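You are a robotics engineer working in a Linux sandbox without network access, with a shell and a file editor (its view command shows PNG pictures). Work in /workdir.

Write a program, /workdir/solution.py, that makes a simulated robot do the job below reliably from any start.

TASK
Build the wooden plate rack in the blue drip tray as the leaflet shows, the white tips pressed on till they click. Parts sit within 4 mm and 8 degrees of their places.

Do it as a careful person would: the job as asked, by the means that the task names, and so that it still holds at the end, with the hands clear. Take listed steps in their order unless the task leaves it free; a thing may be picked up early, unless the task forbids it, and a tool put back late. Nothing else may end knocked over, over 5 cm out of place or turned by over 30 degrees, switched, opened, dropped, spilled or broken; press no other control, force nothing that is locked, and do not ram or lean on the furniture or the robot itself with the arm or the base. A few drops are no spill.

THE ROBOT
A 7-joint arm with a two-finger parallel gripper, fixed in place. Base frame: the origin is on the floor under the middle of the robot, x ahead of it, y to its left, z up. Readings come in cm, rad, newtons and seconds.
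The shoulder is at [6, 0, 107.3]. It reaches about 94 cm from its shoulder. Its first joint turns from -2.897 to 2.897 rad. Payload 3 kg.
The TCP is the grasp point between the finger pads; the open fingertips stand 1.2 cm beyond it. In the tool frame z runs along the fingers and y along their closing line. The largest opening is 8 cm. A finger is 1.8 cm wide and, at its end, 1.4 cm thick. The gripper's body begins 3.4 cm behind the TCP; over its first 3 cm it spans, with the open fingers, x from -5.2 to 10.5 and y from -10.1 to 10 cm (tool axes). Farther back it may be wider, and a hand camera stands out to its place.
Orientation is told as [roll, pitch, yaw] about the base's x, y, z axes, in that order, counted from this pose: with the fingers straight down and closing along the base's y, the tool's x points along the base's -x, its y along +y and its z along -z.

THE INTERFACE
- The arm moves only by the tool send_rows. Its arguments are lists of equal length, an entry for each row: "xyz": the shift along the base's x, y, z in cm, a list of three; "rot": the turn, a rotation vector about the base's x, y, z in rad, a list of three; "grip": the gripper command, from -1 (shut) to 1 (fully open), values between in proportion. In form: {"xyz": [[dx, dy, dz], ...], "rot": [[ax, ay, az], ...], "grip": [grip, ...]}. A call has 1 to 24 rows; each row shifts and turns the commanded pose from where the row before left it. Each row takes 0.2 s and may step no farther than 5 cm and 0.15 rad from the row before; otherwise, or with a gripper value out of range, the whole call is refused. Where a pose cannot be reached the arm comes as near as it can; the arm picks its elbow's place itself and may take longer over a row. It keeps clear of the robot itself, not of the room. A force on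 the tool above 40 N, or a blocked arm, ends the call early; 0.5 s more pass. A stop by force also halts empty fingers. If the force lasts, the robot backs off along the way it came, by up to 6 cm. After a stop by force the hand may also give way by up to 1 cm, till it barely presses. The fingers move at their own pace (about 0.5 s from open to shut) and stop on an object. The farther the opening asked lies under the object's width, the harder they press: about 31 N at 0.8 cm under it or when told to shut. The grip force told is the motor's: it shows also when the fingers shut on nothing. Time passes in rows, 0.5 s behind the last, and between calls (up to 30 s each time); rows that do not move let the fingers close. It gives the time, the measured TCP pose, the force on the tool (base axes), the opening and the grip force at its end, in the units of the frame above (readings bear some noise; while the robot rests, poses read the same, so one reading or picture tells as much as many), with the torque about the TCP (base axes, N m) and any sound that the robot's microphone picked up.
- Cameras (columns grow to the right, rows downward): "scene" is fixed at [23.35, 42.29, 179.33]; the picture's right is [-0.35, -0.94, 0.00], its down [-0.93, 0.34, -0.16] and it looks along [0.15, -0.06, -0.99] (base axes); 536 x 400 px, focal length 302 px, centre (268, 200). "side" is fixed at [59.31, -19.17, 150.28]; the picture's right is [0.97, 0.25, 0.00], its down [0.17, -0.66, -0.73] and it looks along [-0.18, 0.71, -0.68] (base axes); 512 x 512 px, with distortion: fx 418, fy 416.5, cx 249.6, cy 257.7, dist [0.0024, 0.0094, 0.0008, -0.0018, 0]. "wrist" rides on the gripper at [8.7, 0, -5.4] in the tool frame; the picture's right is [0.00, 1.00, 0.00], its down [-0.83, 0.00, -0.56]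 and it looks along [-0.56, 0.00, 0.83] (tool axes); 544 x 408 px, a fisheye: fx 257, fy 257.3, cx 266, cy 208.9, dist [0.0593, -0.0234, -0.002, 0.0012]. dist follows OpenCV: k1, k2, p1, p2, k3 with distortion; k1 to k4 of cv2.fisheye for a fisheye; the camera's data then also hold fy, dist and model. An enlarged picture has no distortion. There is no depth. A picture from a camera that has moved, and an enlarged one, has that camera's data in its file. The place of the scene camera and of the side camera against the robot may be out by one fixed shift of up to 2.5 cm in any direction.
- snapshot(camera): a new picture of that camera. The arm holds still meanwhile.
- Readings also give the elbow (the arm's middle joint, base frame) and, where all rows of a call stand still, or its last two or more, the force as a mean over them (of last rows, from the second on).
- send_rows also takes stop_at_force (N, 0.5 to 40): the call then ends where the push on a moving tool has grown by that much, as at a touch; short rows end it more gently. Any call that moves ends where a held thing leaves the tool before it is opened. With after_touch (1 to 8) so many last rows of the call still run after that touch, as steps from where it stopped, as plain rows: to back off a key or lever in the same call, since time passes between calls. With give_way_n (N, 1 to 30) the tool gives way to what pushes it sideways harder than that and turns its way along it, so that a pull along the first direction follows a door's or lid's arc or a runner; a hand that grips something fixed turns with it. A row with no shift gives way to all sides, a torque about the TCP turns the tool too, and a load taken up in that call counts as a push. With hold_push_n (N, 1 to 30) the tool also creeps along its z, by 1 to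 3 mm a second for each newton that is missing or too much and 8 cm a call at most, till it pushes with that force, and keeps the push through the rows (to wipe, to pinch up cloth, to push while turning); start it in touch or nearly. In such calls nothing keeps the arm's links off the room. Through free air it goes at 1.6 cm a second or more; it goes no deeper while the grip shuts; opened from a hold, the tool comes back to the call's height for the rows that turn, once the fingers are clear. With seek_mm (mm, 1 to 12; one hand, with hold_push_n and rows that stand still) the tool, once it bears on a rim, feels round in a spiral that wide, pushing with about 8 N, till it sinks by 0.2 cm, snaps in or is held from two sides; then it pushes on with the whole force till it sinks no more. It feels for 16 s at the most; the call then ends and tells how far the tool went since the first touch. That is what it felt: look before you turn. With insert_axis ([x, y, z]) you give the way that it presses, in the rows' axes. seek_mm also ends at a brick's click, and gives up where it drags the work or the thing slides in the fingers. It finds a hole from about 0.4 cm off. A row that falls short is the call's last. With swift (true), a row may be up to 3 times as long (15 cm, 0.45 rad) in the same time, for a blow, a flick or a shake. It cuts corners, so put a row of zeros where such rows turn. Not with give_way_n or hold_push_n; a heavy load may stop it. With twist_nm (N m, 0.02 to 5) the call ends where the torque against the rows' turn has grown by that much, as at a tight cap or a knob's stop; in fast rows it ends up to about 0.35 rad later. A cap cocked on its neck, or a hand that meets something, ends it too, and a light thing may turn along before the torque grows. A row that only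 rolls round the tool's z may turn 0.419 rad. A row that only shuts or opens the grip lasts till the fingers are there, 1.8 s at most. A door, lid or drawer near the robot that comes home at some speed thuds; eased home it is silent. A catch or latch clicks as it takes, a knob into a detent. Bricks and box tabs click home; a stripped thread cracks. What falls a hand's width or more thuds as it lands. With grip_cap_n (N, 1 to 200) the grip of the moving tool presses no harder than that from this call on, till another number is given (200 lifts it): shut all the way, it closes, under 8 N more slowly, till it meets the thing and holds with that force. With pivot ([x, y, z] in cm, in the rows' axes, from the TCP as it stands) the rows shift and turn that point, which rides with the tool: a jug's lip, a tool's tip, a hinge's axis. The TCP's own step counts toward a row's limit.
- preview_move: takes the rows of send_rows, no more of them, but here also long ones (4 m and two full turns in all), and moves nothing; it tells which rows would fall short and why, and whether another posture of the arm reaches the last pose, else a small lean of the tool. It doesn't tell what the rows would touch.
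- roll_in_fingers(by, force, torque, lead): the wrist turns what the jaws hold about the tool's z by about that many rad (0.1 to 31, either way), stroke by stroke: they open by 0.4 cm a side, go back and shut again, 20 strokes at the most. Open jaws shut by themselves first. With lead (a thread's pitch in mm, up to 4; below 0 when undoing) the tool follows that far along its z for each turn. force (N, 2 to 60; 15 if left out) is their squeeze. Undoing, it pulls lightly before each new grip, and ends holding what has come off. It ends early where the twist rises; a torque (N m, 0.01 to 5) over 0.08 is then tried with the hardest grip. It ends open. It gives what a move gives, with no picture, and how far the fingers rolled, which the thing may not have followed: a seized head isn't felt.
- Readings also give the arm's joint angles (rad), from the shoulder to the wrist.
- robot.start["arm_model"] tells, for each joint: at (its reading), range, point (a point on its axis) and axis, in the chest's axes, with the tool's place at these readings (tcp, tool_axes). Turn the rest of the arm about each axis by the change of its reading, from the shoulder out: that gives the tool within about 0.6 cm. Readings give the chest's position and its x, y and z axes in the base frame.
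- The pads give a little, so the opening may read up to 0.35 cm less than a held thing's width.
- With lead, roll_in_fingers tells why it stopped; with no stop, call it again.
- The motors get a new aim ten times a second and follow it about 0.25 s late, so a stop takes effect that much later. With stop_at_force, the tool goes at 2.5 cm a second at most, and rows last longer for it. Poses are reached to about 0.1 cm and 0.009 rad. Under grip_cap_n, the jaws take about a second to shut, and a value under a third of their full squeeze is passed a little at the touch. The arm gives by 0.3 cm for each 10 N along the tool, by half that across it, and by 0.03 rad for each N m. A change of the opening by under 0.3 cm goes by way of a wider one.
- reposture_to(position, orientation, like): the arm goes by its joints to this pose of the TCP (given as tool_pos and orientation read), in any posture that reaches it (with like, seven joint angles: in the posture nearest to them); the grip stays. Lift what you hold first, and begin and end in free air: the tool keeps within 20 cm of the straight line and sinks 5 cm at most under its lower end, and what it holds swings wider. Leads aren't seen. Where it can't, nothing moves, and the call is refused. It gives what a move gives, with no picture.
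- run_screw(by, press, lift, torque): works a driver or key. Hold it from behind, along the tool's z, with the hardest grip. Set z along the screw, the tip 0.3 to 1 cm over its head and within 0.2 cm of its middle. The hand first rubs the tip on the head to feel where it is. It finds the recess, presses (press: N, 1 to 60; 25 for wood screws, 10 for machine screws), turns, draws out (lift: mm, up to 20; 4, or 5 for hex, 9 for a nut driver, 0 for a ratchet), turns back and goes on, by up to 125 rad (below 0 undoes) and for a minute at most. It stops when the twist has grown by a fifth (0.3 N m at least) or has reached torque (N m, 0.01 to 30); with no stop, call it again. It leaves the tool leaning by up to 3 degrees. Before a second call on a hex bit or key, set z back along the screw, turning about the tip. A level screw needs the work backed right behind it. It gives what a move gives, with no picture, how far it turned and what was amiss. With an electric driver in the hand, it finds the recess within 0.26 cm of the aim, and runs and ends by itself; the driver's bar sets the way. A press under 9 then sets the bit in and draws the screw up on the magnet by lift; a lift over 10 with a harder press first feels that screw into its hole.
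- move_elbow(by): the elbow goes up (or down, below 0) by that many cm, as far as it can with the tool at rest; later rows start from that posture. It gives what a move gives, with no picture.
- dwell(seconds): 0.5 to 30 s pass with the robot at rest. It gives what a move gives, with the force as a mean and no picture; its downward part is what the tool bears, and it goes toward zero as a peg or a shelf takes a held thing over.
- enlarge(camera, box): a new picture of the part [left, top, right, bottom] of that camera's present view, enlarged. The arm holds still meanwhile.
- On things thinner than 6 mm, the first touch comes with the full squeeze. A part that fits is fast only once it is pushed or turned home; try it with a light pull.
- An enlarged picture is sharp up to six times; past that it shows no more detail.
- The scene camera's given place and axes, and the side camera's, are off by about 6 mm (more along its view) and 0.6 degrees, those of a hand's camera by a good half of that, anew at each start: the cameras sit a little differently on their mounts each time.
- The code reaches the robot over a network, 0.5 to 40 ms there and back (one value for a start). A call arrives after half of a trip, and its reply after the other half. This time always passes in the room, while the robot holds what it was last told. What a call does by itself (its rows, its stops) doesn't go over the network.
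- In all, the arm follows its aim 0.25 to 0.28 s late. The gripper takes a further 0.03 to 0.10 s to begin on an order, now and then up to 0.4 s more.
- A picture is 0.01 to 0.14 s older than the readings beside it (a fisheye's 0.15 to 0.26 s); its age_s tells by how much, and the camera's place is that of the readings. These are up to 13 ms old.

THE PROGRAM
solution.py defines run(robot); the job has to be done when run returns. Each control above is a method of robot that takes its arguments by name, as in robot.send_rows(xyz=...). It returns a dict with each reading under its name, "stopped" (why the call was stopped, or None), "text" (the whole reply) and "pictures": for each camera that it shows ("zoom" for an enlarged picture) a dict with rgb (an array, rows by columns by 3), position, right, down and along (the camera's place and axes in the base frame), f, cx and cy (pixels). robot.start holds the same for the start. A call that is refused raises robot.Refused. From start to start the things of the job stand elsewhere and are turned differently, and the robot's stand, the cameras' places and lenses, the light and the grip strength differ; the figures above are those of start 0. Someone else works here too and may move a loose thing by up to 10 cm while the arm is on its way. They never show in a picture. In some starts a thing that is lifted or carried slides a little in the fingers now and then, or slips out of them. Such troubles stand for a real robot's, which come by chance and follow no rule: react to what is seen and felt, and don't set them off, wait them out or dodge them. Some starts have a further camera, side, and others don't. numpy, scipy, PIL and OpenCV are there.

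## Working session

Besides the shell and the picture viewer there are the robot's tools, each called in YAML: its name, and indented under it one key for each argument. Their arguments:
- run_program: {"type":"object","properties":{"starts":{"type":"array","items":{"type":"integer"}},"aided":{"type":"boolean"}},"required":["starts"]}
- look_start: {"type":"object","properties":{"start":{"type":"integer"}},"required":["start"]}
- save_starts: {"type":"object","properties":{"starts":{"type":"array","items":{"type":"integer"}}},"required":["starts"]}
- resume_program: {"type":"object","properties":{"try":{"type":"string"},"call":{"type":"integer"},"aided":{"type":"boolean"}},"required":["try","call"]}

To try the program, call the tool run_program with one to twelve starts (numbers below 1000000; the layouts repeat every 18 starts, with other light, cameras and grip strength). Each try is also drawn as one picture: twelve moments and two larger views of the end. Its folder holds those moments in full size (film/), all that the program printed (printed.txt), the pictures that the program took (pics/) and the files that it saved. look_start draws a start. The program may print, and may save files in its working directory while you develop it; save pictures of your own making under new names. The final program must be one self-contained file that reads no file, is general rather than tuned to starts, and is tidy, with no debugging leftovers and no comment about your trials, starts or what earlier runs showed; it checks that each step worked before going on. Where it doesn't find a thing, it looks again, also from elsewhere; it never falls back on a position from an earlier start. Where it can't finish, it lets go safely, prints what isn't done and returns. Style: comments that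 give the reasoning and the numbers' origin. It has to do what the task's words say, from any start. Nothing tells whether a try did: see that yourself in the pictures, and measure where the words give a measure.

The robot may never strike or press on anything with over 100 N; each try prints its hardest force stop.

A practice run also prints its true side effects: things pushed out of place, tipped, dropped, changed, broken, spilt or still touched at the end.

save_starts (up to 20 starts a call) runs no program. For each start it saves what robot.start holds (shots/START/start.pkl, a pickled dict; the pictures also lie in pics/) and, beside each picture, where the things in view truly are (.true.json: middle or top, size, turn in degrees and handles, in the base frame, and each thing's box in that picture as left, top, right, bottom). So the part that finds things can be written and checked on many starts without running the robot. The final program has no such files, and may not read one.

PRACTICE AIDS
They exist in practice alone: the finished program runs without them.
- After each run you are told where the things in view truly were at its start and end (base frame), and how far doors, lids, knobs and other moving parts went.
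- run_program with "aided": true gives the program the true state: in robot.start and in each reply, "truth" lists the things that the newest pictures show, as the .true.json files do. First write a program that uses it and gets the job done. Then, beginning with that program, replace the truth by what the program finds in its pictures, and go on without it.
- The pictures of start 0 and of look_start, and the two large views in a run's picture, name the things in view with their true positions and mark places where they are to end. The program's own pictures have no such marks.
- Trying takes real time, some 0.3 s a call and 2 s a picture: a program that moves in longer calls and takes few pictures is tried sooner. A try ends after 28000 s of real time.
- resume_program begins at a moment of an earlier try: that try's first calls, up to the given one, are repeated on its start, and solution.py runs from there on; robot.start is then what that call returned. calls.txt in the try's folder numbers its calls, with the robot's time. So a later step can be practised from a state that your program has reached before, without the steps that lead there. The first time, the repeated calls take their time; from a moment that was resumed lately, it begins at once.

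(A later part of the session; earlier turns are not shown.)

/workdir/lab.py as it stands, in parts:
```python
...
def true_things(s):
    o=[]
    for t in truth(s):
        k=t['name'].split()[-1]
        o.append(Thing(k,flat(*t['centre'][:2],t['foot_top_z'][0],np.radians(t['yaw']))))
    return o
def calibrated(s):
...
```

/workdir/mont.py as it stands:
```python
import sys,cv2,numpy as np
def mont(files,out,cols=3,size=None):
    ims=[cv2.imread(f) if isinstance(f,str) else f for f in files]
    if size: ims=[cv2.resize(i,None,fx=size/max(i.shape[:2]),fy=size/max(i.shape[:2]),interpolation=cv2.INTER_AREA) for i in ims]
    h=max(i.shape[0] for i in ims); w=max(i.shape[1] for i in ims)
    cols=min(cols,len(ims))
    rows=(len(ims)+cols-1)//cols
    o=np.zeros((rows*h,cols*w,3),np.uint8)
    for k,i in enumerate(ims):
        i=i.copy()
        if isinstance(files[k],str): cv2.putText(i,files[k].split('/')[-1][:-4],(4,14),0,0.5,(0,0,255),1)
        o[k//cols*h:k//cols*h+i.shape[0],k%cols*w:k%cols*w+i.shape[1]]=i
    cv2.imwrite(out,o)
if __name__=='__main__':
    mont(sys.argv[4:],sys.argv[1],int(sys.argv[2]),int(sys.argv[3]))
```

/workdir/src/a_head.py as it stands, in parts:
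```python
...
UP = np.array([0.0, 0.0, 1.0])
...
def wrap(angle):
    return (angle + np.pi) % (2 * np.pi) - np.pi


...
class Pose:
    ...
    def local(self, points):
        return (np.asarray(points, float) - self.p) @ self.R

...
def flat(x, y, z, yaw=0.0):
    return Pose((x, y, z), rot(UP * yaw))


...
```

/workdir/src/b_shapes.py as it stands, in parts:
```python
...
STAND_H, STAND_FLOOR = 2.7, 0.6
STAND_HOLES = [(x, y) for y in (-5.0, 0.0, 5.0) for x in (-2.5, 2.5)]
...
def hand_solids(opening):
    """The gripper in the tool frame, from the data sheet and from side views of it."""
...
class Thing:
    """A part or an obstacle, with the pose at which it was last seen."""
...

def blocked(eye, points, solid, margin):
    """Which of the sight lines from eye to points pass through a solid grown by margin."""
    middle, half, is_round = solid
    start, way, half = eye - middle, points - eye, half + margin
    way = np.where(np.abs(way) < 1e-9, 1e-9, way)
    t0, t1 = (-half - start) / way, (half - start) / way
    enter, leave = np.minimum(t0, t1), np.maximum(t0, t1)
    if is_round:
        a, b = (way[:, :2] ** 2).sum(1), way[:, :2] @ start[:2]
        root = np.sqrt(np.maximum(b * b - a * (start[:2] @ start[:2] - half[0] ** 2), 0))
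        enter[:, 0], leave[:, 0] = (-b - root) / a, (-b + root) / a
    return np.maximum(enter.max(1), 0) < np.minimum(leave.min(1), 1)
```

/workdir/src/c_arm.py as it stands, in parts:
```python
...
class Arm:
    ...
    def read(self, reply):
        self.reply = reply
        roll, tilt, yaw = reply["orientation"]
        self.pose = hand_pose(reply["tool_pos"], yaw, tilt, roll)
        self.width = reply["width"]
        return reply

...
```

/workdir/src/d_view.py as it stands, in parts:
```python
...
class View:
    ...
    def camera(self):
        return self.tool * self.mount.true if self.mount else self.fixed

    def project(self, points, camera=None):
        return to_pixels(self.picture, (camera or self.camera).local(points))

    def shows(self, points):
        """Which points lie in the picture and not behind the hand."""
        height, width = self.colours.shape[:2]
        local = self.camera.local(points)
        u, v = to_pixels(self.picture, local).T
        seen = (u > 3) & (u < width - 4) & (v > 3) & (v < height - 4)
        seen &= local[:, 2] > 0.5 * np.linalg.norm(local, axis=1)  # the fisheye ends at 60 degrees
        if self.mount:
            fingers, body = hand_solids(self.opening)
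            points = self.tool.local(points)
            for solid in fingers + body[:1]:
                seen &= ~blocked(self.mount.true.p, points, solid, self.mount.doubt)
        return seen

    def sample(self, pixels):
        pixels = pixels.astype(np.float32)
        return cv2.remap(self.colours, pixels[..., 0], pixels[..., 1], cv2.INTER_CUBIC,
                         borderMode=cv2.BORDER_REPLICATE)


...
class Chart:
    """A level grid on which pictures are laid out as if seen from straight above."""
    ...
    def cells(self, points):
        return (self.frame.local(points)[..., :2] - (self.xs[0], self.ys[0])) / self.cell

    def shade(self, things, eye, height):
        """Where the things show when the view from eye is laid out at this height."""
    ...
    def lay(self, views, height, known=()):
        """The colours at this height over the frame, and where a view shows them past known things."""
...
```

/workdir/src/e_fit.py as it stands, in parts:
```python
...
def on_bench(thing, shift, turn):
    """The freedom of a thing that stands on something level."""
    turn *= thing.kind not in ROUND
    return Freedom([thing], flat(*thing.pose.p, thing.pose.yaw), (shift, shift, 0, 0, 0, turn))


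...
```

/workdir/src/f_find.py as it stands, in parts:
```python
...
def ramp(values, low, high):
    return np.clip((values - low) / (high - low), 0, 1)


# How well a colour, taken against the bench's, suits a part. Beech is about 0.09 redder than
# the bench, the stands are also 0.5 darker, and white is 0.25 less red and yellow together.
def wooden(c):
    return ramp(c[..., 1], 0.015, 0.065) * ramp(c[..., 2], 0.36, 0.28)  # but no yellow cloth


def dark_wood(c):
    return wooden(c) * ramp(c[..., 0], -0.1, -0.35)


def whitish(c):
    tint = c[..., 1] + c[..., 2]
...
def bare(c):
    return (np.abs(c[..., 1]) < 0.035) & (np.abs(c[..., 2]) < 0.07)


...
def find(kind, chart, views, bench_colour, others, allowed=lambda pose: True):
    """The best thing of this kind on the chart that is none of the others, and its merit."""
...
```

View /workdir/pics/d10.png

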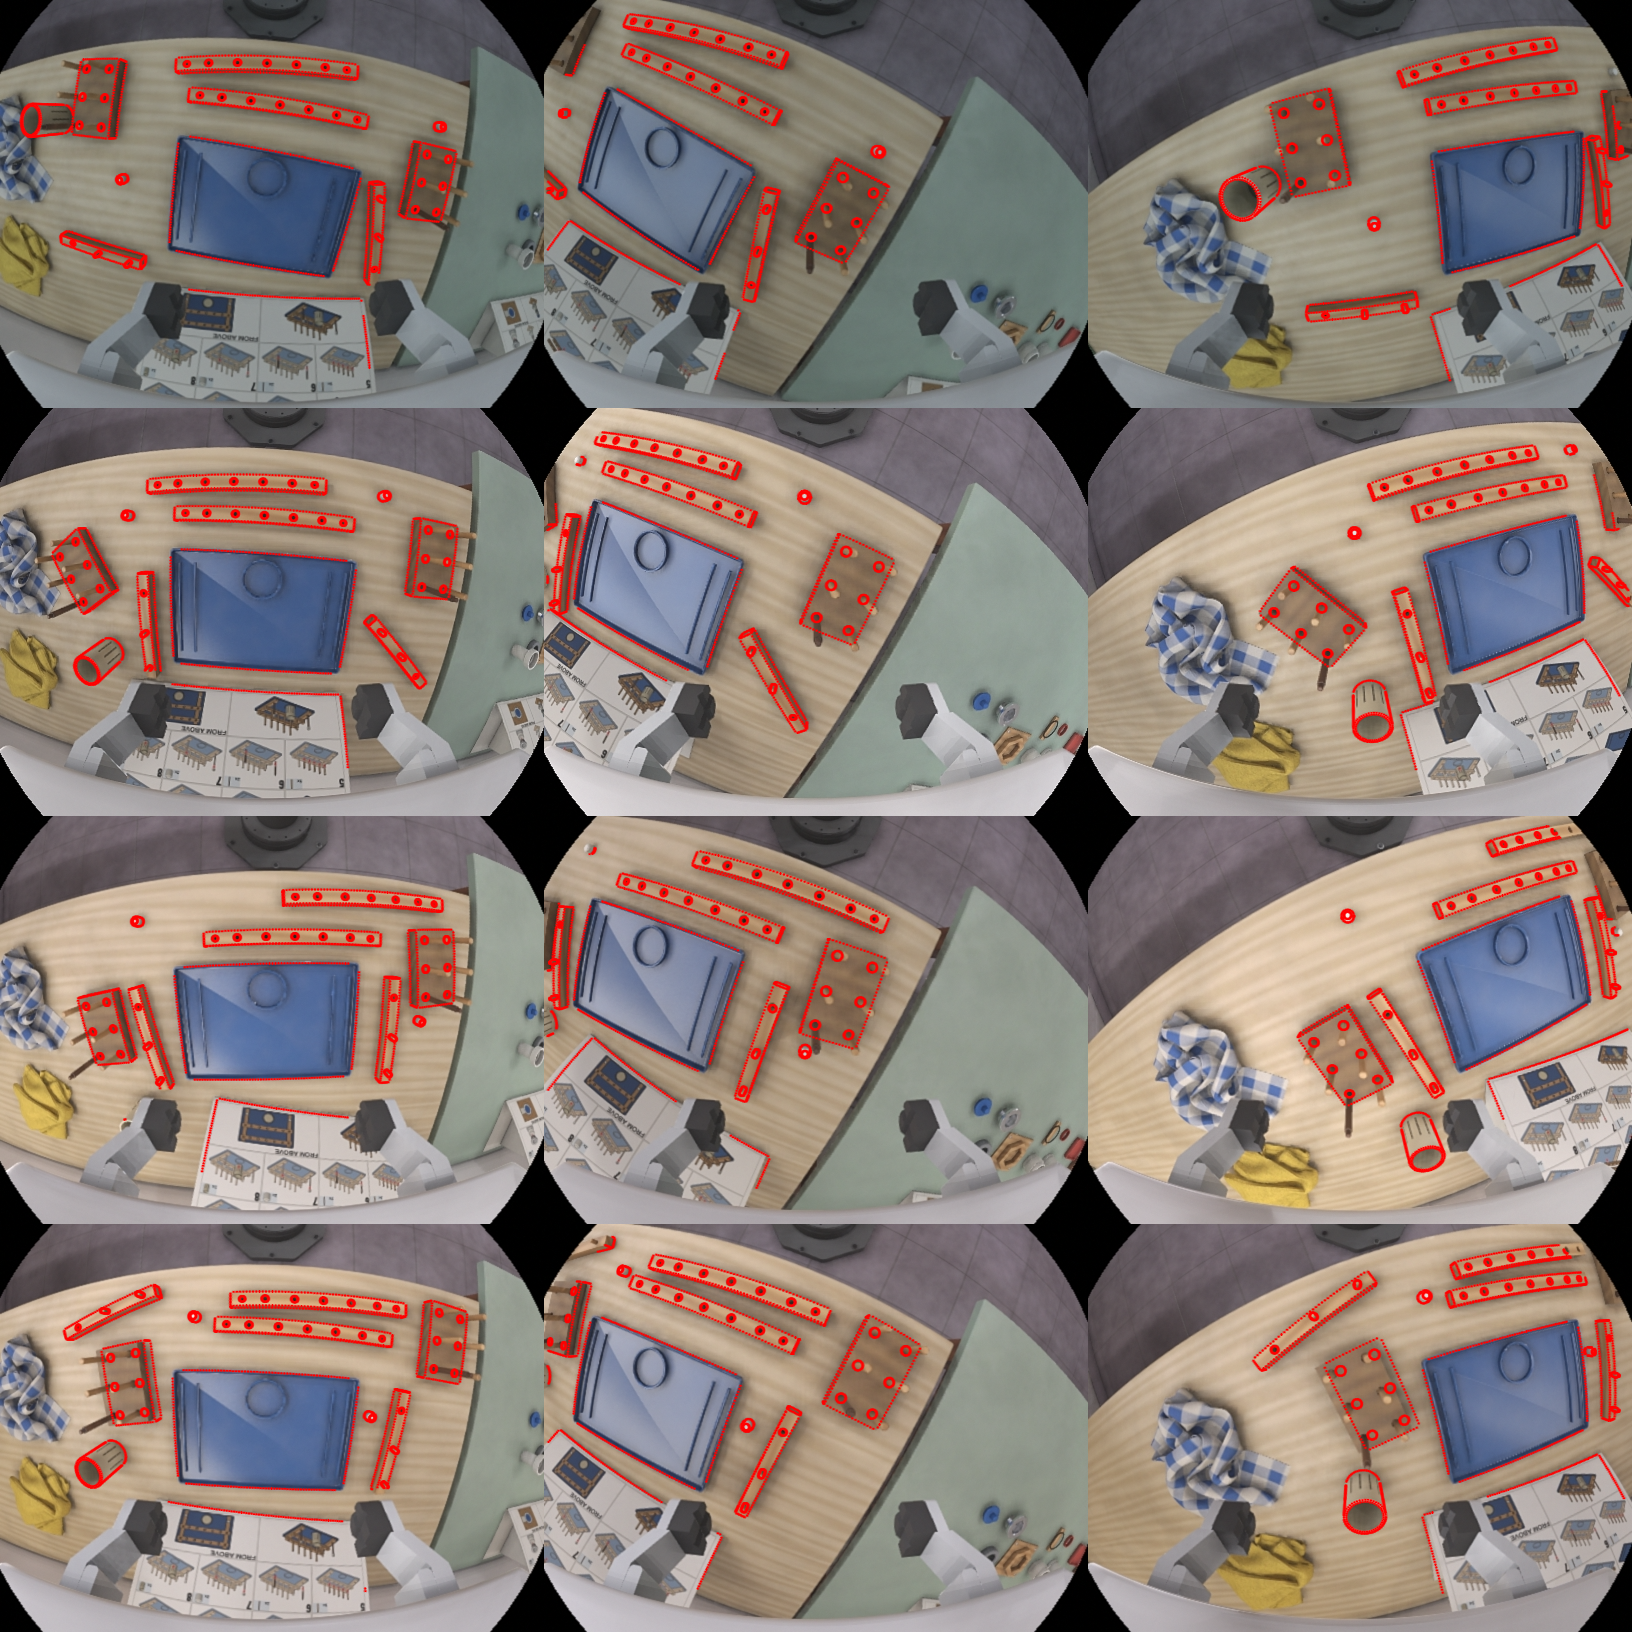

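```bash
cd /workdir && python3 - <<'E'
p='src/b_shapes.py'; s=open(p).read()
a=s.index("def blocked(")
s=s[:a]+'''def blocked(eye, points, solid, margin):
    """Which of the sight lines from eye to points pass through a solid grown by margin."""
    middle, half, is_round = solid
    start, way, half = eye - middle, (points - eye).T, half + margin
    way = np.where(np.abs(way) < 1e-9, 1e-9, way)
    enter, leave = 0.0, 1.0
    if is_round:
        a, b = way[0] ** 2 + way[1] ** 2, start[:2] @ way[:2]
        root = np.sqrt(np.maximum(b * b - a * (start[:2] @ start[:2] - half[0] ** 2), 0))
        enter, leave = np.maximum((-b - root) / a, 0), np.minimum((-b + root) / a, 1)
    for i in (2,) if is_round else (0, 1, 2):
        t0, t1 = (-half[i] - start[i]) / way[i], (half[i] - start[i]) / way[i]
        enter, leave = np.maximum(enter, np.minimum(t0, t1)), np.minimum(leave, np.maximum(t0, t1))
    return enter < leave


'''
open(p,'w').write(s)
p='src/d_view.py'; s=open(p).read()
a=s.index("            fingers, body = hand_solids(self.opening)"); b=s.index("        return seen\n")
s=s[:a]+'''            fingers, body = hand_solids(self.opening)
            points, eye = self.tool.local(points), self.mount.true.p
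            # Only sight lines that lean toward the fingers by over 40 degrees can meet the hand.
            low = np.flatnonzero(seen & (eye[0] - points[:, 0] > 0.84 * (points[:, 2] - eye[2])))
            for solid in fingers + body[:1]:
                seen[low] &= ~blocked(eye, points[low], solid, self.mount.doubt)
'''+s[b:]
open(p,'w').write(s)
p='src/f_find.py'; s=open(p).read()
s=s.replace('''def dark_wood(c):
    return wooden(c) * ramp(c[..., 0], -0.1, -0.35)


''','').replace("dark_wood","wooden").replace("the bench, the stands are also 0.5 darker, and white","the bench, and white")
s+='''class Bench:
    """The bench's colour, and a map of where its top is free of anything but the job's parts."""

    def __init__(self, tray, views):
        self.top = tray.pose.p[2]
        self.chart = Chart(tray.pose * flat(0, -4, 0), 58, 30, 0.25)
        image, seen = Chart(self.chart.frame, 28, 16, 0.5).lay(views, 0.0, [tray])
        self.colour = np.median(image[seen], 0)
        self.room = np.ones((len(self.chart.ys), len(self.chart.xs)), np.float32) * 99

    def map(self, views, things):
        """Notes for each cell how far it is to the bench's edge, the leaflet or a cloth."""
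        parts = [t for t in things if t.kind != "leaflet"]
        image, seen = self.chart.lay(views, 0.0, parts)
        hidden = np.any([self.chart.shade(parts, view.camera.p, 0.0) for view in views], 0)
        free = np.where(seen, bare(image - self.colour), hidden).astype(np.uint8)
        # Specks as small as a tip are no clutter, and neither is the hem round a known part.
        free = cv2.morphologyEx(free, cv2.MORPH_OPEN, cv2.getStructuringElement(cv2.MORPH_ELLIPSE, (7, 7)))
        free = cv2.morphologyEx(free, cv2.MORPH_CLOSE, cv2.getStructuringElement(cv2.MORPH_ELLIPSE, (15, 15)))
        labels = cv2.connectedComponents(free)[1]
        free = labels == labels[len(labels) // 2, labels.shape[1] // 2]
        self.room = cv2.distanceTransform(np.pad(free, 1).astype(np.uint8), cv2.DIST_L2, 3)[1:-1, 1:-1] * self.chart.cell

    def room_at(self, points):
        column, row = np.moveaxis(np.rint(self.chart.cells(points)).astype(int), -1, 0)
        return self.room[np.clip(row, 0, len(self.room) - 1), np.clip(column, 0, self.room.shape[1] - 1)]


def brightness_along(thing, views, others, heights):
    """The median brightness on a rod's axis at these heights, wherever it shows."""
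    found = []
    for view in views:
        points = thing.pose(np.outer(heights, UP))
        seen = view.shows(points)
        for other in others:
            if other is not thing and other.kind in ("dowel", "peg", "cup"):
                seen &= ~blocked(other.pose.local(view.camera.p), other.pose.local(points), other.solids[0], 0.1)
        found += list(view.sample(view.project(points)[None])[0, seen])
    return np.median(found, 0) if found else np.full(3, np.nan)


'''
open(p,'w').write(s)
E
cat > d1.py <<'E'
from lab import *
ims=[]
for s in map(int,sys.argv[1:]):
    t0=time.time()
    m,V,tray=calibrated(s); T=true_things(s)
    W=V[:3]+V[3::2][:1]
    B=Bench(tray,W); ch=B.chart; bc=B.colour
    K=[tray]; line=f'{s}: '
    for kind,n in (('leaflet',1),('stand',2),('rail',2),('foot',2),('cup',1),('tip',2)):
        line+=kind+' '
        if kind=='tip': B.map(W,K)
        for i in range(n+(kind in('stand','cup','tip'))):
            t,q=find(kind,ch,W,bc,K,lambda p:B.room_at(p.p)>.5)
            if i<n and t:
                K.append(t); line+=f'{q:.2f}'
                if kind in('rail','foot'):
                    u=min([x for x in T if x.kind==kind],key=lambda x:np.linalg.norm(x.pose.p-t.pose.p))
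                    line+=f'[{np.linalg.norm(u.pose.p-t.pose.p):.2f},{np.degrees(wrap(u.pose.yaw-t.pose.yaw)):.0f}]'
                line+=' '
            else: line+=f'({q:.2f}) '
    print(line,round(time.time()-t0,1),flush=True)
    pickle.dump([(t.kind,t.pose.p,t.pose.R) for t in K],open(f'/tmp/K{s}.pkl','wb'))
    R=[]
    for st in [t for t in K if t.kind=='stand']:
        for x,y in STAND_HOLES:
            R.append(Thing('dowel',st.pose*flat(x,y,STAND_FLOOR))); R[-1].home=st
    c=np.array([brightness_along(r,W,R,np.arange(4,8.2,.5))-bc for r in R]); o=np.argsort(c[:,0])
    q=[fit([on_bench(r,.1,0)],W,K+R)[r][0] for r in R]
    print('     ',c[o,0].round(2),np.round(q,2)[o])
    im=ch.lay(W,0)[0]; g=np.clip(np.exp(im[...,0])*1.2,0,255).astype(np.uint8); ims.append(np.dstack([g,g,np.where(B.room>0,g,255)])[::-1].astype(np.uint8))
mont(ims,f'pics/d{sys.argv[1]}.png',3)
E
export OMP_NUM_THREADS=1 OPENBLAS_NUM_THREADS=1; (python3 d1.py 0 1 2 3 4 5 6 7 8 > /tmp/a & python3 d1.py 10 12 13 16 9 11 14 15 17 > /tmp/b; wait; cat /tmp/a /tmp/b); python3 mont.py pics/m.png 1 1400 pics/d0.png pics/d10.png
```

```text
0: leaflet 0.47 stand 0.49 0.40 (0.07) rail 0.45[0.10,-0] 0.41[0.03,-180] foot 0.52[0.13,-0] 0.50[0.21,0] cup 0.30 (0.04) tip 0.38 0.37 (0.00)  12.4
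      [-0.76 -0.61 -0.42 -0.4  -0.38 -0.31 -0.29 -0.26 -0.25 -0.12 -0.09 -0.08] [0.58 0.56 0.47 0.46 0.49 0.43 0.46 0.61 0.47 0.53 0.58 0.47]
1: leaflet 0.63 stand 0.56 0.47 (0.10) rail 0.63[0.05,-179] 0.57[0.04,-0] foot 0.56[0.08,1] 0.55[0.12,-0] cup 0.50 (0.05) tip 0.39 0.32 (0.00)  11.3
      [-0.77 -0.72 -0.38 -0.35 -0.28 -0.24 -0.24 -0.17 -0.14 -0.13 -0.07  0.02] [0.58 0.66 0.59 0.58 0.53 0.53 0.57 0.55 0.61 0.49 0.48 0.62]
2: leaflet 0.58 stand 0.54 0.52 (0.09) rail 0.71[0.05,180] 0.69[0.05,1] foot 0.61[0.09,0] 0.57[0.02,-0] cup 0.38 (0.04) tip 0.41 0.40 (0.00)  10.3
      [-0.83 -0.72 -0.44 -0.4  -0.34 -0.28 -0.28 -0.24 -0.19 -0.19 -0.18 -0.05] [0.57 0.63 0.51 0.68 0.7  0.56 0.51 0.63 0.6  0.76 0.7  0.58]
3: leaflet 0.61 stand 0.46 0.45 (0.07) rail 0.48[0.16,0] 0.44[0.10,-0] foot 0.43[0.13,-0] 0.38[0.23,-0] cup 0.35 (0.04) tip 0.43 0.38 (0.00)  12.3
      [-0.77 -0.76 -0.43 -0.37 -0.36 -0.32 -0.26 -0.21 -0.18 -0.17 -0.15 -0.06] [0.6  0.51 0.5  0.42 0.39 0.46 0.45 0.52 0.61 0.57 0.52 0.54]
4: leaflet 0.53 stand 0.46 0.45 (0.09) rail 0.56[0.11,-0] 0.55[0.14,-0] foot 0.54[0.15,-1] 0.49[0.19,-1] cup 0.39 (0.05) tip 0.38 0.35 (0.00)  12.2
      [-0.83 -0.8  -0.48 -0.47 -0.36 -0.36 -0.33 -0.3  -0.3  -0.28 -0.27 -0.19] [0.62 0.63 0.54 0.58 0.54 0.48 0.56 0.58 0.57 0.56 0.56 0.45]
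5: leaflet 0.60 stand 0.51 0.50 (0.09) rail 0.75[0.11,0] 0.71[0.06,180] foot 0.68[0.02,-0] 0.59[0.03,-0] cup 0.28 (0.05) tip 0.53 0.45 (0.00)  10.2
      [-0.79 -0.76 -0.47 -0.39 -0.38 -0.35 -0.33 -0.33 -0.3  -0.22 -0.21 -0.19] [0.63 0.67 0.72 0.67 0.71 0.59 0.55 0.67 0.62 0.66 0.59 0.81]
6: leaflet 0.73 stand 0.49 0.42 (0.07) rail 0.59[0.08,0] 0.56[0.07,-180] foot 0.50[0.12,-0] 0.47[0.12,0] cup 0.30 (0.04) tip 0.37 0.34 (0.00)  13.0
      [-0.72 -0.66 -0.38 -0.34 -0.31 -0.25 -0.25 -0.21 -0.16 -0.16 -0.14 -0.14] [0.54 0.56 0.5  0.49 0.54 0.63 0.48 0.52 0.57 0.62 0.55 0.51]
7: leaflet 0.66 stand 0.50 0.49 (0.09) rail 0.64[0.04,-0] 0.60[0.10,0] foot 0.58[0.08,-0] 0.53[0.06,0] cup 0.39 (0.04) tip 0.53 0.43 (0.00)  12.5
      [-0.74 -0.7  -0.46 -0.36 -0.35 -0.31 -0.28 -0.27 -0.21 -0.18 -0.17 -0.15] [0.58 0.54 0.52 0.51 0.62 0.51 0.54 0.51 0.65 0.5  0.57 0.56]
8: leaflet 0.61 stand 0.43 0.41 (0.06) rail 0.50[0.09,180] 0.45[0.10,180] foot 0.50[0.09,-1] 0.43[0.10,-0] cup 0.31 (0.04) tip 0.34 (0.00) (0.00)  15.8
      [-0.71 -0.68 -0.35 -0.33 -0.33 -0.29 -0.27 -0.19 -0.16 -0.15 -0.1   0.1 ] [0.55 0.43 0.41 0.55 0.46 0.59 0.68 0.67 0.55 0.59 0.51 0.52]
10: leaflet 0.56 stand 0.52 0.49 (0.10) rail 0.69[0.09,0] 0.68[0.12,-0] foot 0.55[0.10,1] 0.47[0.12,0] cup 0.47 (0.05) tip 0.47 0.40 (0.00)  12.3
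      [-0.83 -0.78 -0.44 -0.43 -0.4  -0.38 -0.35 -0.31 -0.28 -0.26 -0.24 -0.23] [0.66 0.61 0.74 0.62 0.54 0.53 0.69 0.53 0.63 0.68 0.81 0.54]
12: leaflet 0.58 stand 0.57 0.54 (0.08) rail 0.78[0.03,0] 0.77[0.04,0] foot 0.60[0.05,-0] 0.56[0.05,0] cup 0.41 (0.09) tip 0.51 0.42 (0.00)  10.6
      [-0.91 -0.73 -0.52 -0.52 -0.39 -0.38 -0.37 -0.33 -0.28 -0.17 -0.17 -0.14] [0.69 0.66 0.73 0.71 0.58 0.55 0.59 0.75 0.72 0.56 0.68 0.49]
13: leaflet 0.64 stand 0.52 0.48 (0.10) rail 0.64[0.01,180] 0.62[0.07,-0] foot 0.60[0.12,0] 0.53[0.05,0] cup 0.26 (0.04) tip 0.44 0.35 (0.00)  11.5
      [-0.79 -0.75 -0.45 -0.41 -0.36 -0.33 -0.31 -0.25 -0.21 -0.2  -0.19 -0.18] [0.57 0.6  0.54 0.66 0.56 0.54 0.64 0.7  0.66 0.61 0.58 0.54]
16: leaflet 0.53 stand 0.57 0.48 (0.08) rail 0.59[0.06,180] 0.53[0.07,0] foot 0.54[0.09,0] 0.48[0.13,-0] cup 0.39 (0.04) tip 0.42 0.36 (0.00)  11.9
      [-0.77 -0.59 -0.4  -0.33 -0.29 -0.29 -0.28 -0.25 -0.13 -0.1  -0.09 -0.  ] [0.58 0.59 0.52 0.62 0.65 0.52 0.61 0.55 0.47 0.54 0.61 0.68]
9: leaflet 0.56 stand 0.55 0.41 (0.06) rail 0.67[0.03,0] 0.64[0.07,0] foot 0.59[0.06,-1] 0.50[0.07,-1] cup 0.29 (0.04) tip 0.38 0.35 (0.00)  11.6
      [-0.76 -0.63 -0.31 -0.27 -0.23 -0.23 -0.22 -0.19 -0.1  -0.05 -0.02 -0.02] [0.55 0.61 0.52 0.57 0.49 0.61 0.71 0.57 0.53 0.63 0.49 0.45]
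11: leaflet 0.52 stand 0.53 0.52 (0.08) rail 0.64[0.04,-0] 0.60[0.08,-0] foot 0.54[0.05,0] 0.52[0.06,0] cup 0.34 (0.04) tip 0.38 0.32 (0.00)  12.3
      [-0.78 -0.76 -0.47 -0.41 -0.4  -0.32 -0.29 -0.27 -0.27 -0.24 -0.21 -0.21] [0.48 0.52 0.66 0.61 0.56 0.64 0.56 0.73 0.61 0.66 0.58 0.37]
14: leaflet 0.50 stand 0.49 0.47 (0.09) rail 0.63[0.08,180] 0.60[0.04,179] foot 0.52[0.12,0] 0.28[0.05,4] cup 0.53 (0.06) tip 0.41 0.40 (0.00)  12.8
      [-0.73 -0.7  -0.41 -0.37 -0.37 -0.34 -0.31 -0.3  -0.19 -0.15 -0.15 -0.12] [0.63 0.52 0.61 0.61 0.49 0.56 0.6  0.67 0.67 0.69 0.46 0.54]
15: leaflet 0.52 stand 0.52 0.45 (0.08) rail 0.61[0.05,0] 0.52[0.07,-0] foot 0.53[0.13,-0] 0.50[0.04,0] cup 0.31 (0.05) tip 0.42 0.31 (0.00)  13.5
      [-0.8  -0.77 -0.43 -0.42 -0.39 -0.34 -0.3  -0.27 -0.23 -0.23 -0.2  -0.17] [0.49 0.54 0.49 0.55 0.52 0.51 0.68 0.54 0.67 0.56 0.53 0.51]
17: leaflet 0.54 stand 0.47 0.46 (0.08) rail 0.51[0.12,0] 0.48[0.07,-0] foot 0.56[0.20,-1] 0.45[0.10,-1] cup 0.29 (0.04) tip 0.43 0.30 (0.22)  15.8
      [-0.8  -0.73 -0.38 -0.37 -0.33 -0.26 -0.25 -0.25 -0.24 -0.23 -0.21 -0.18] [0.56 0.49 0.62 0.51 0.48 0.5  0.53 0.55 0.44 0.65 0.54 0.59]
```

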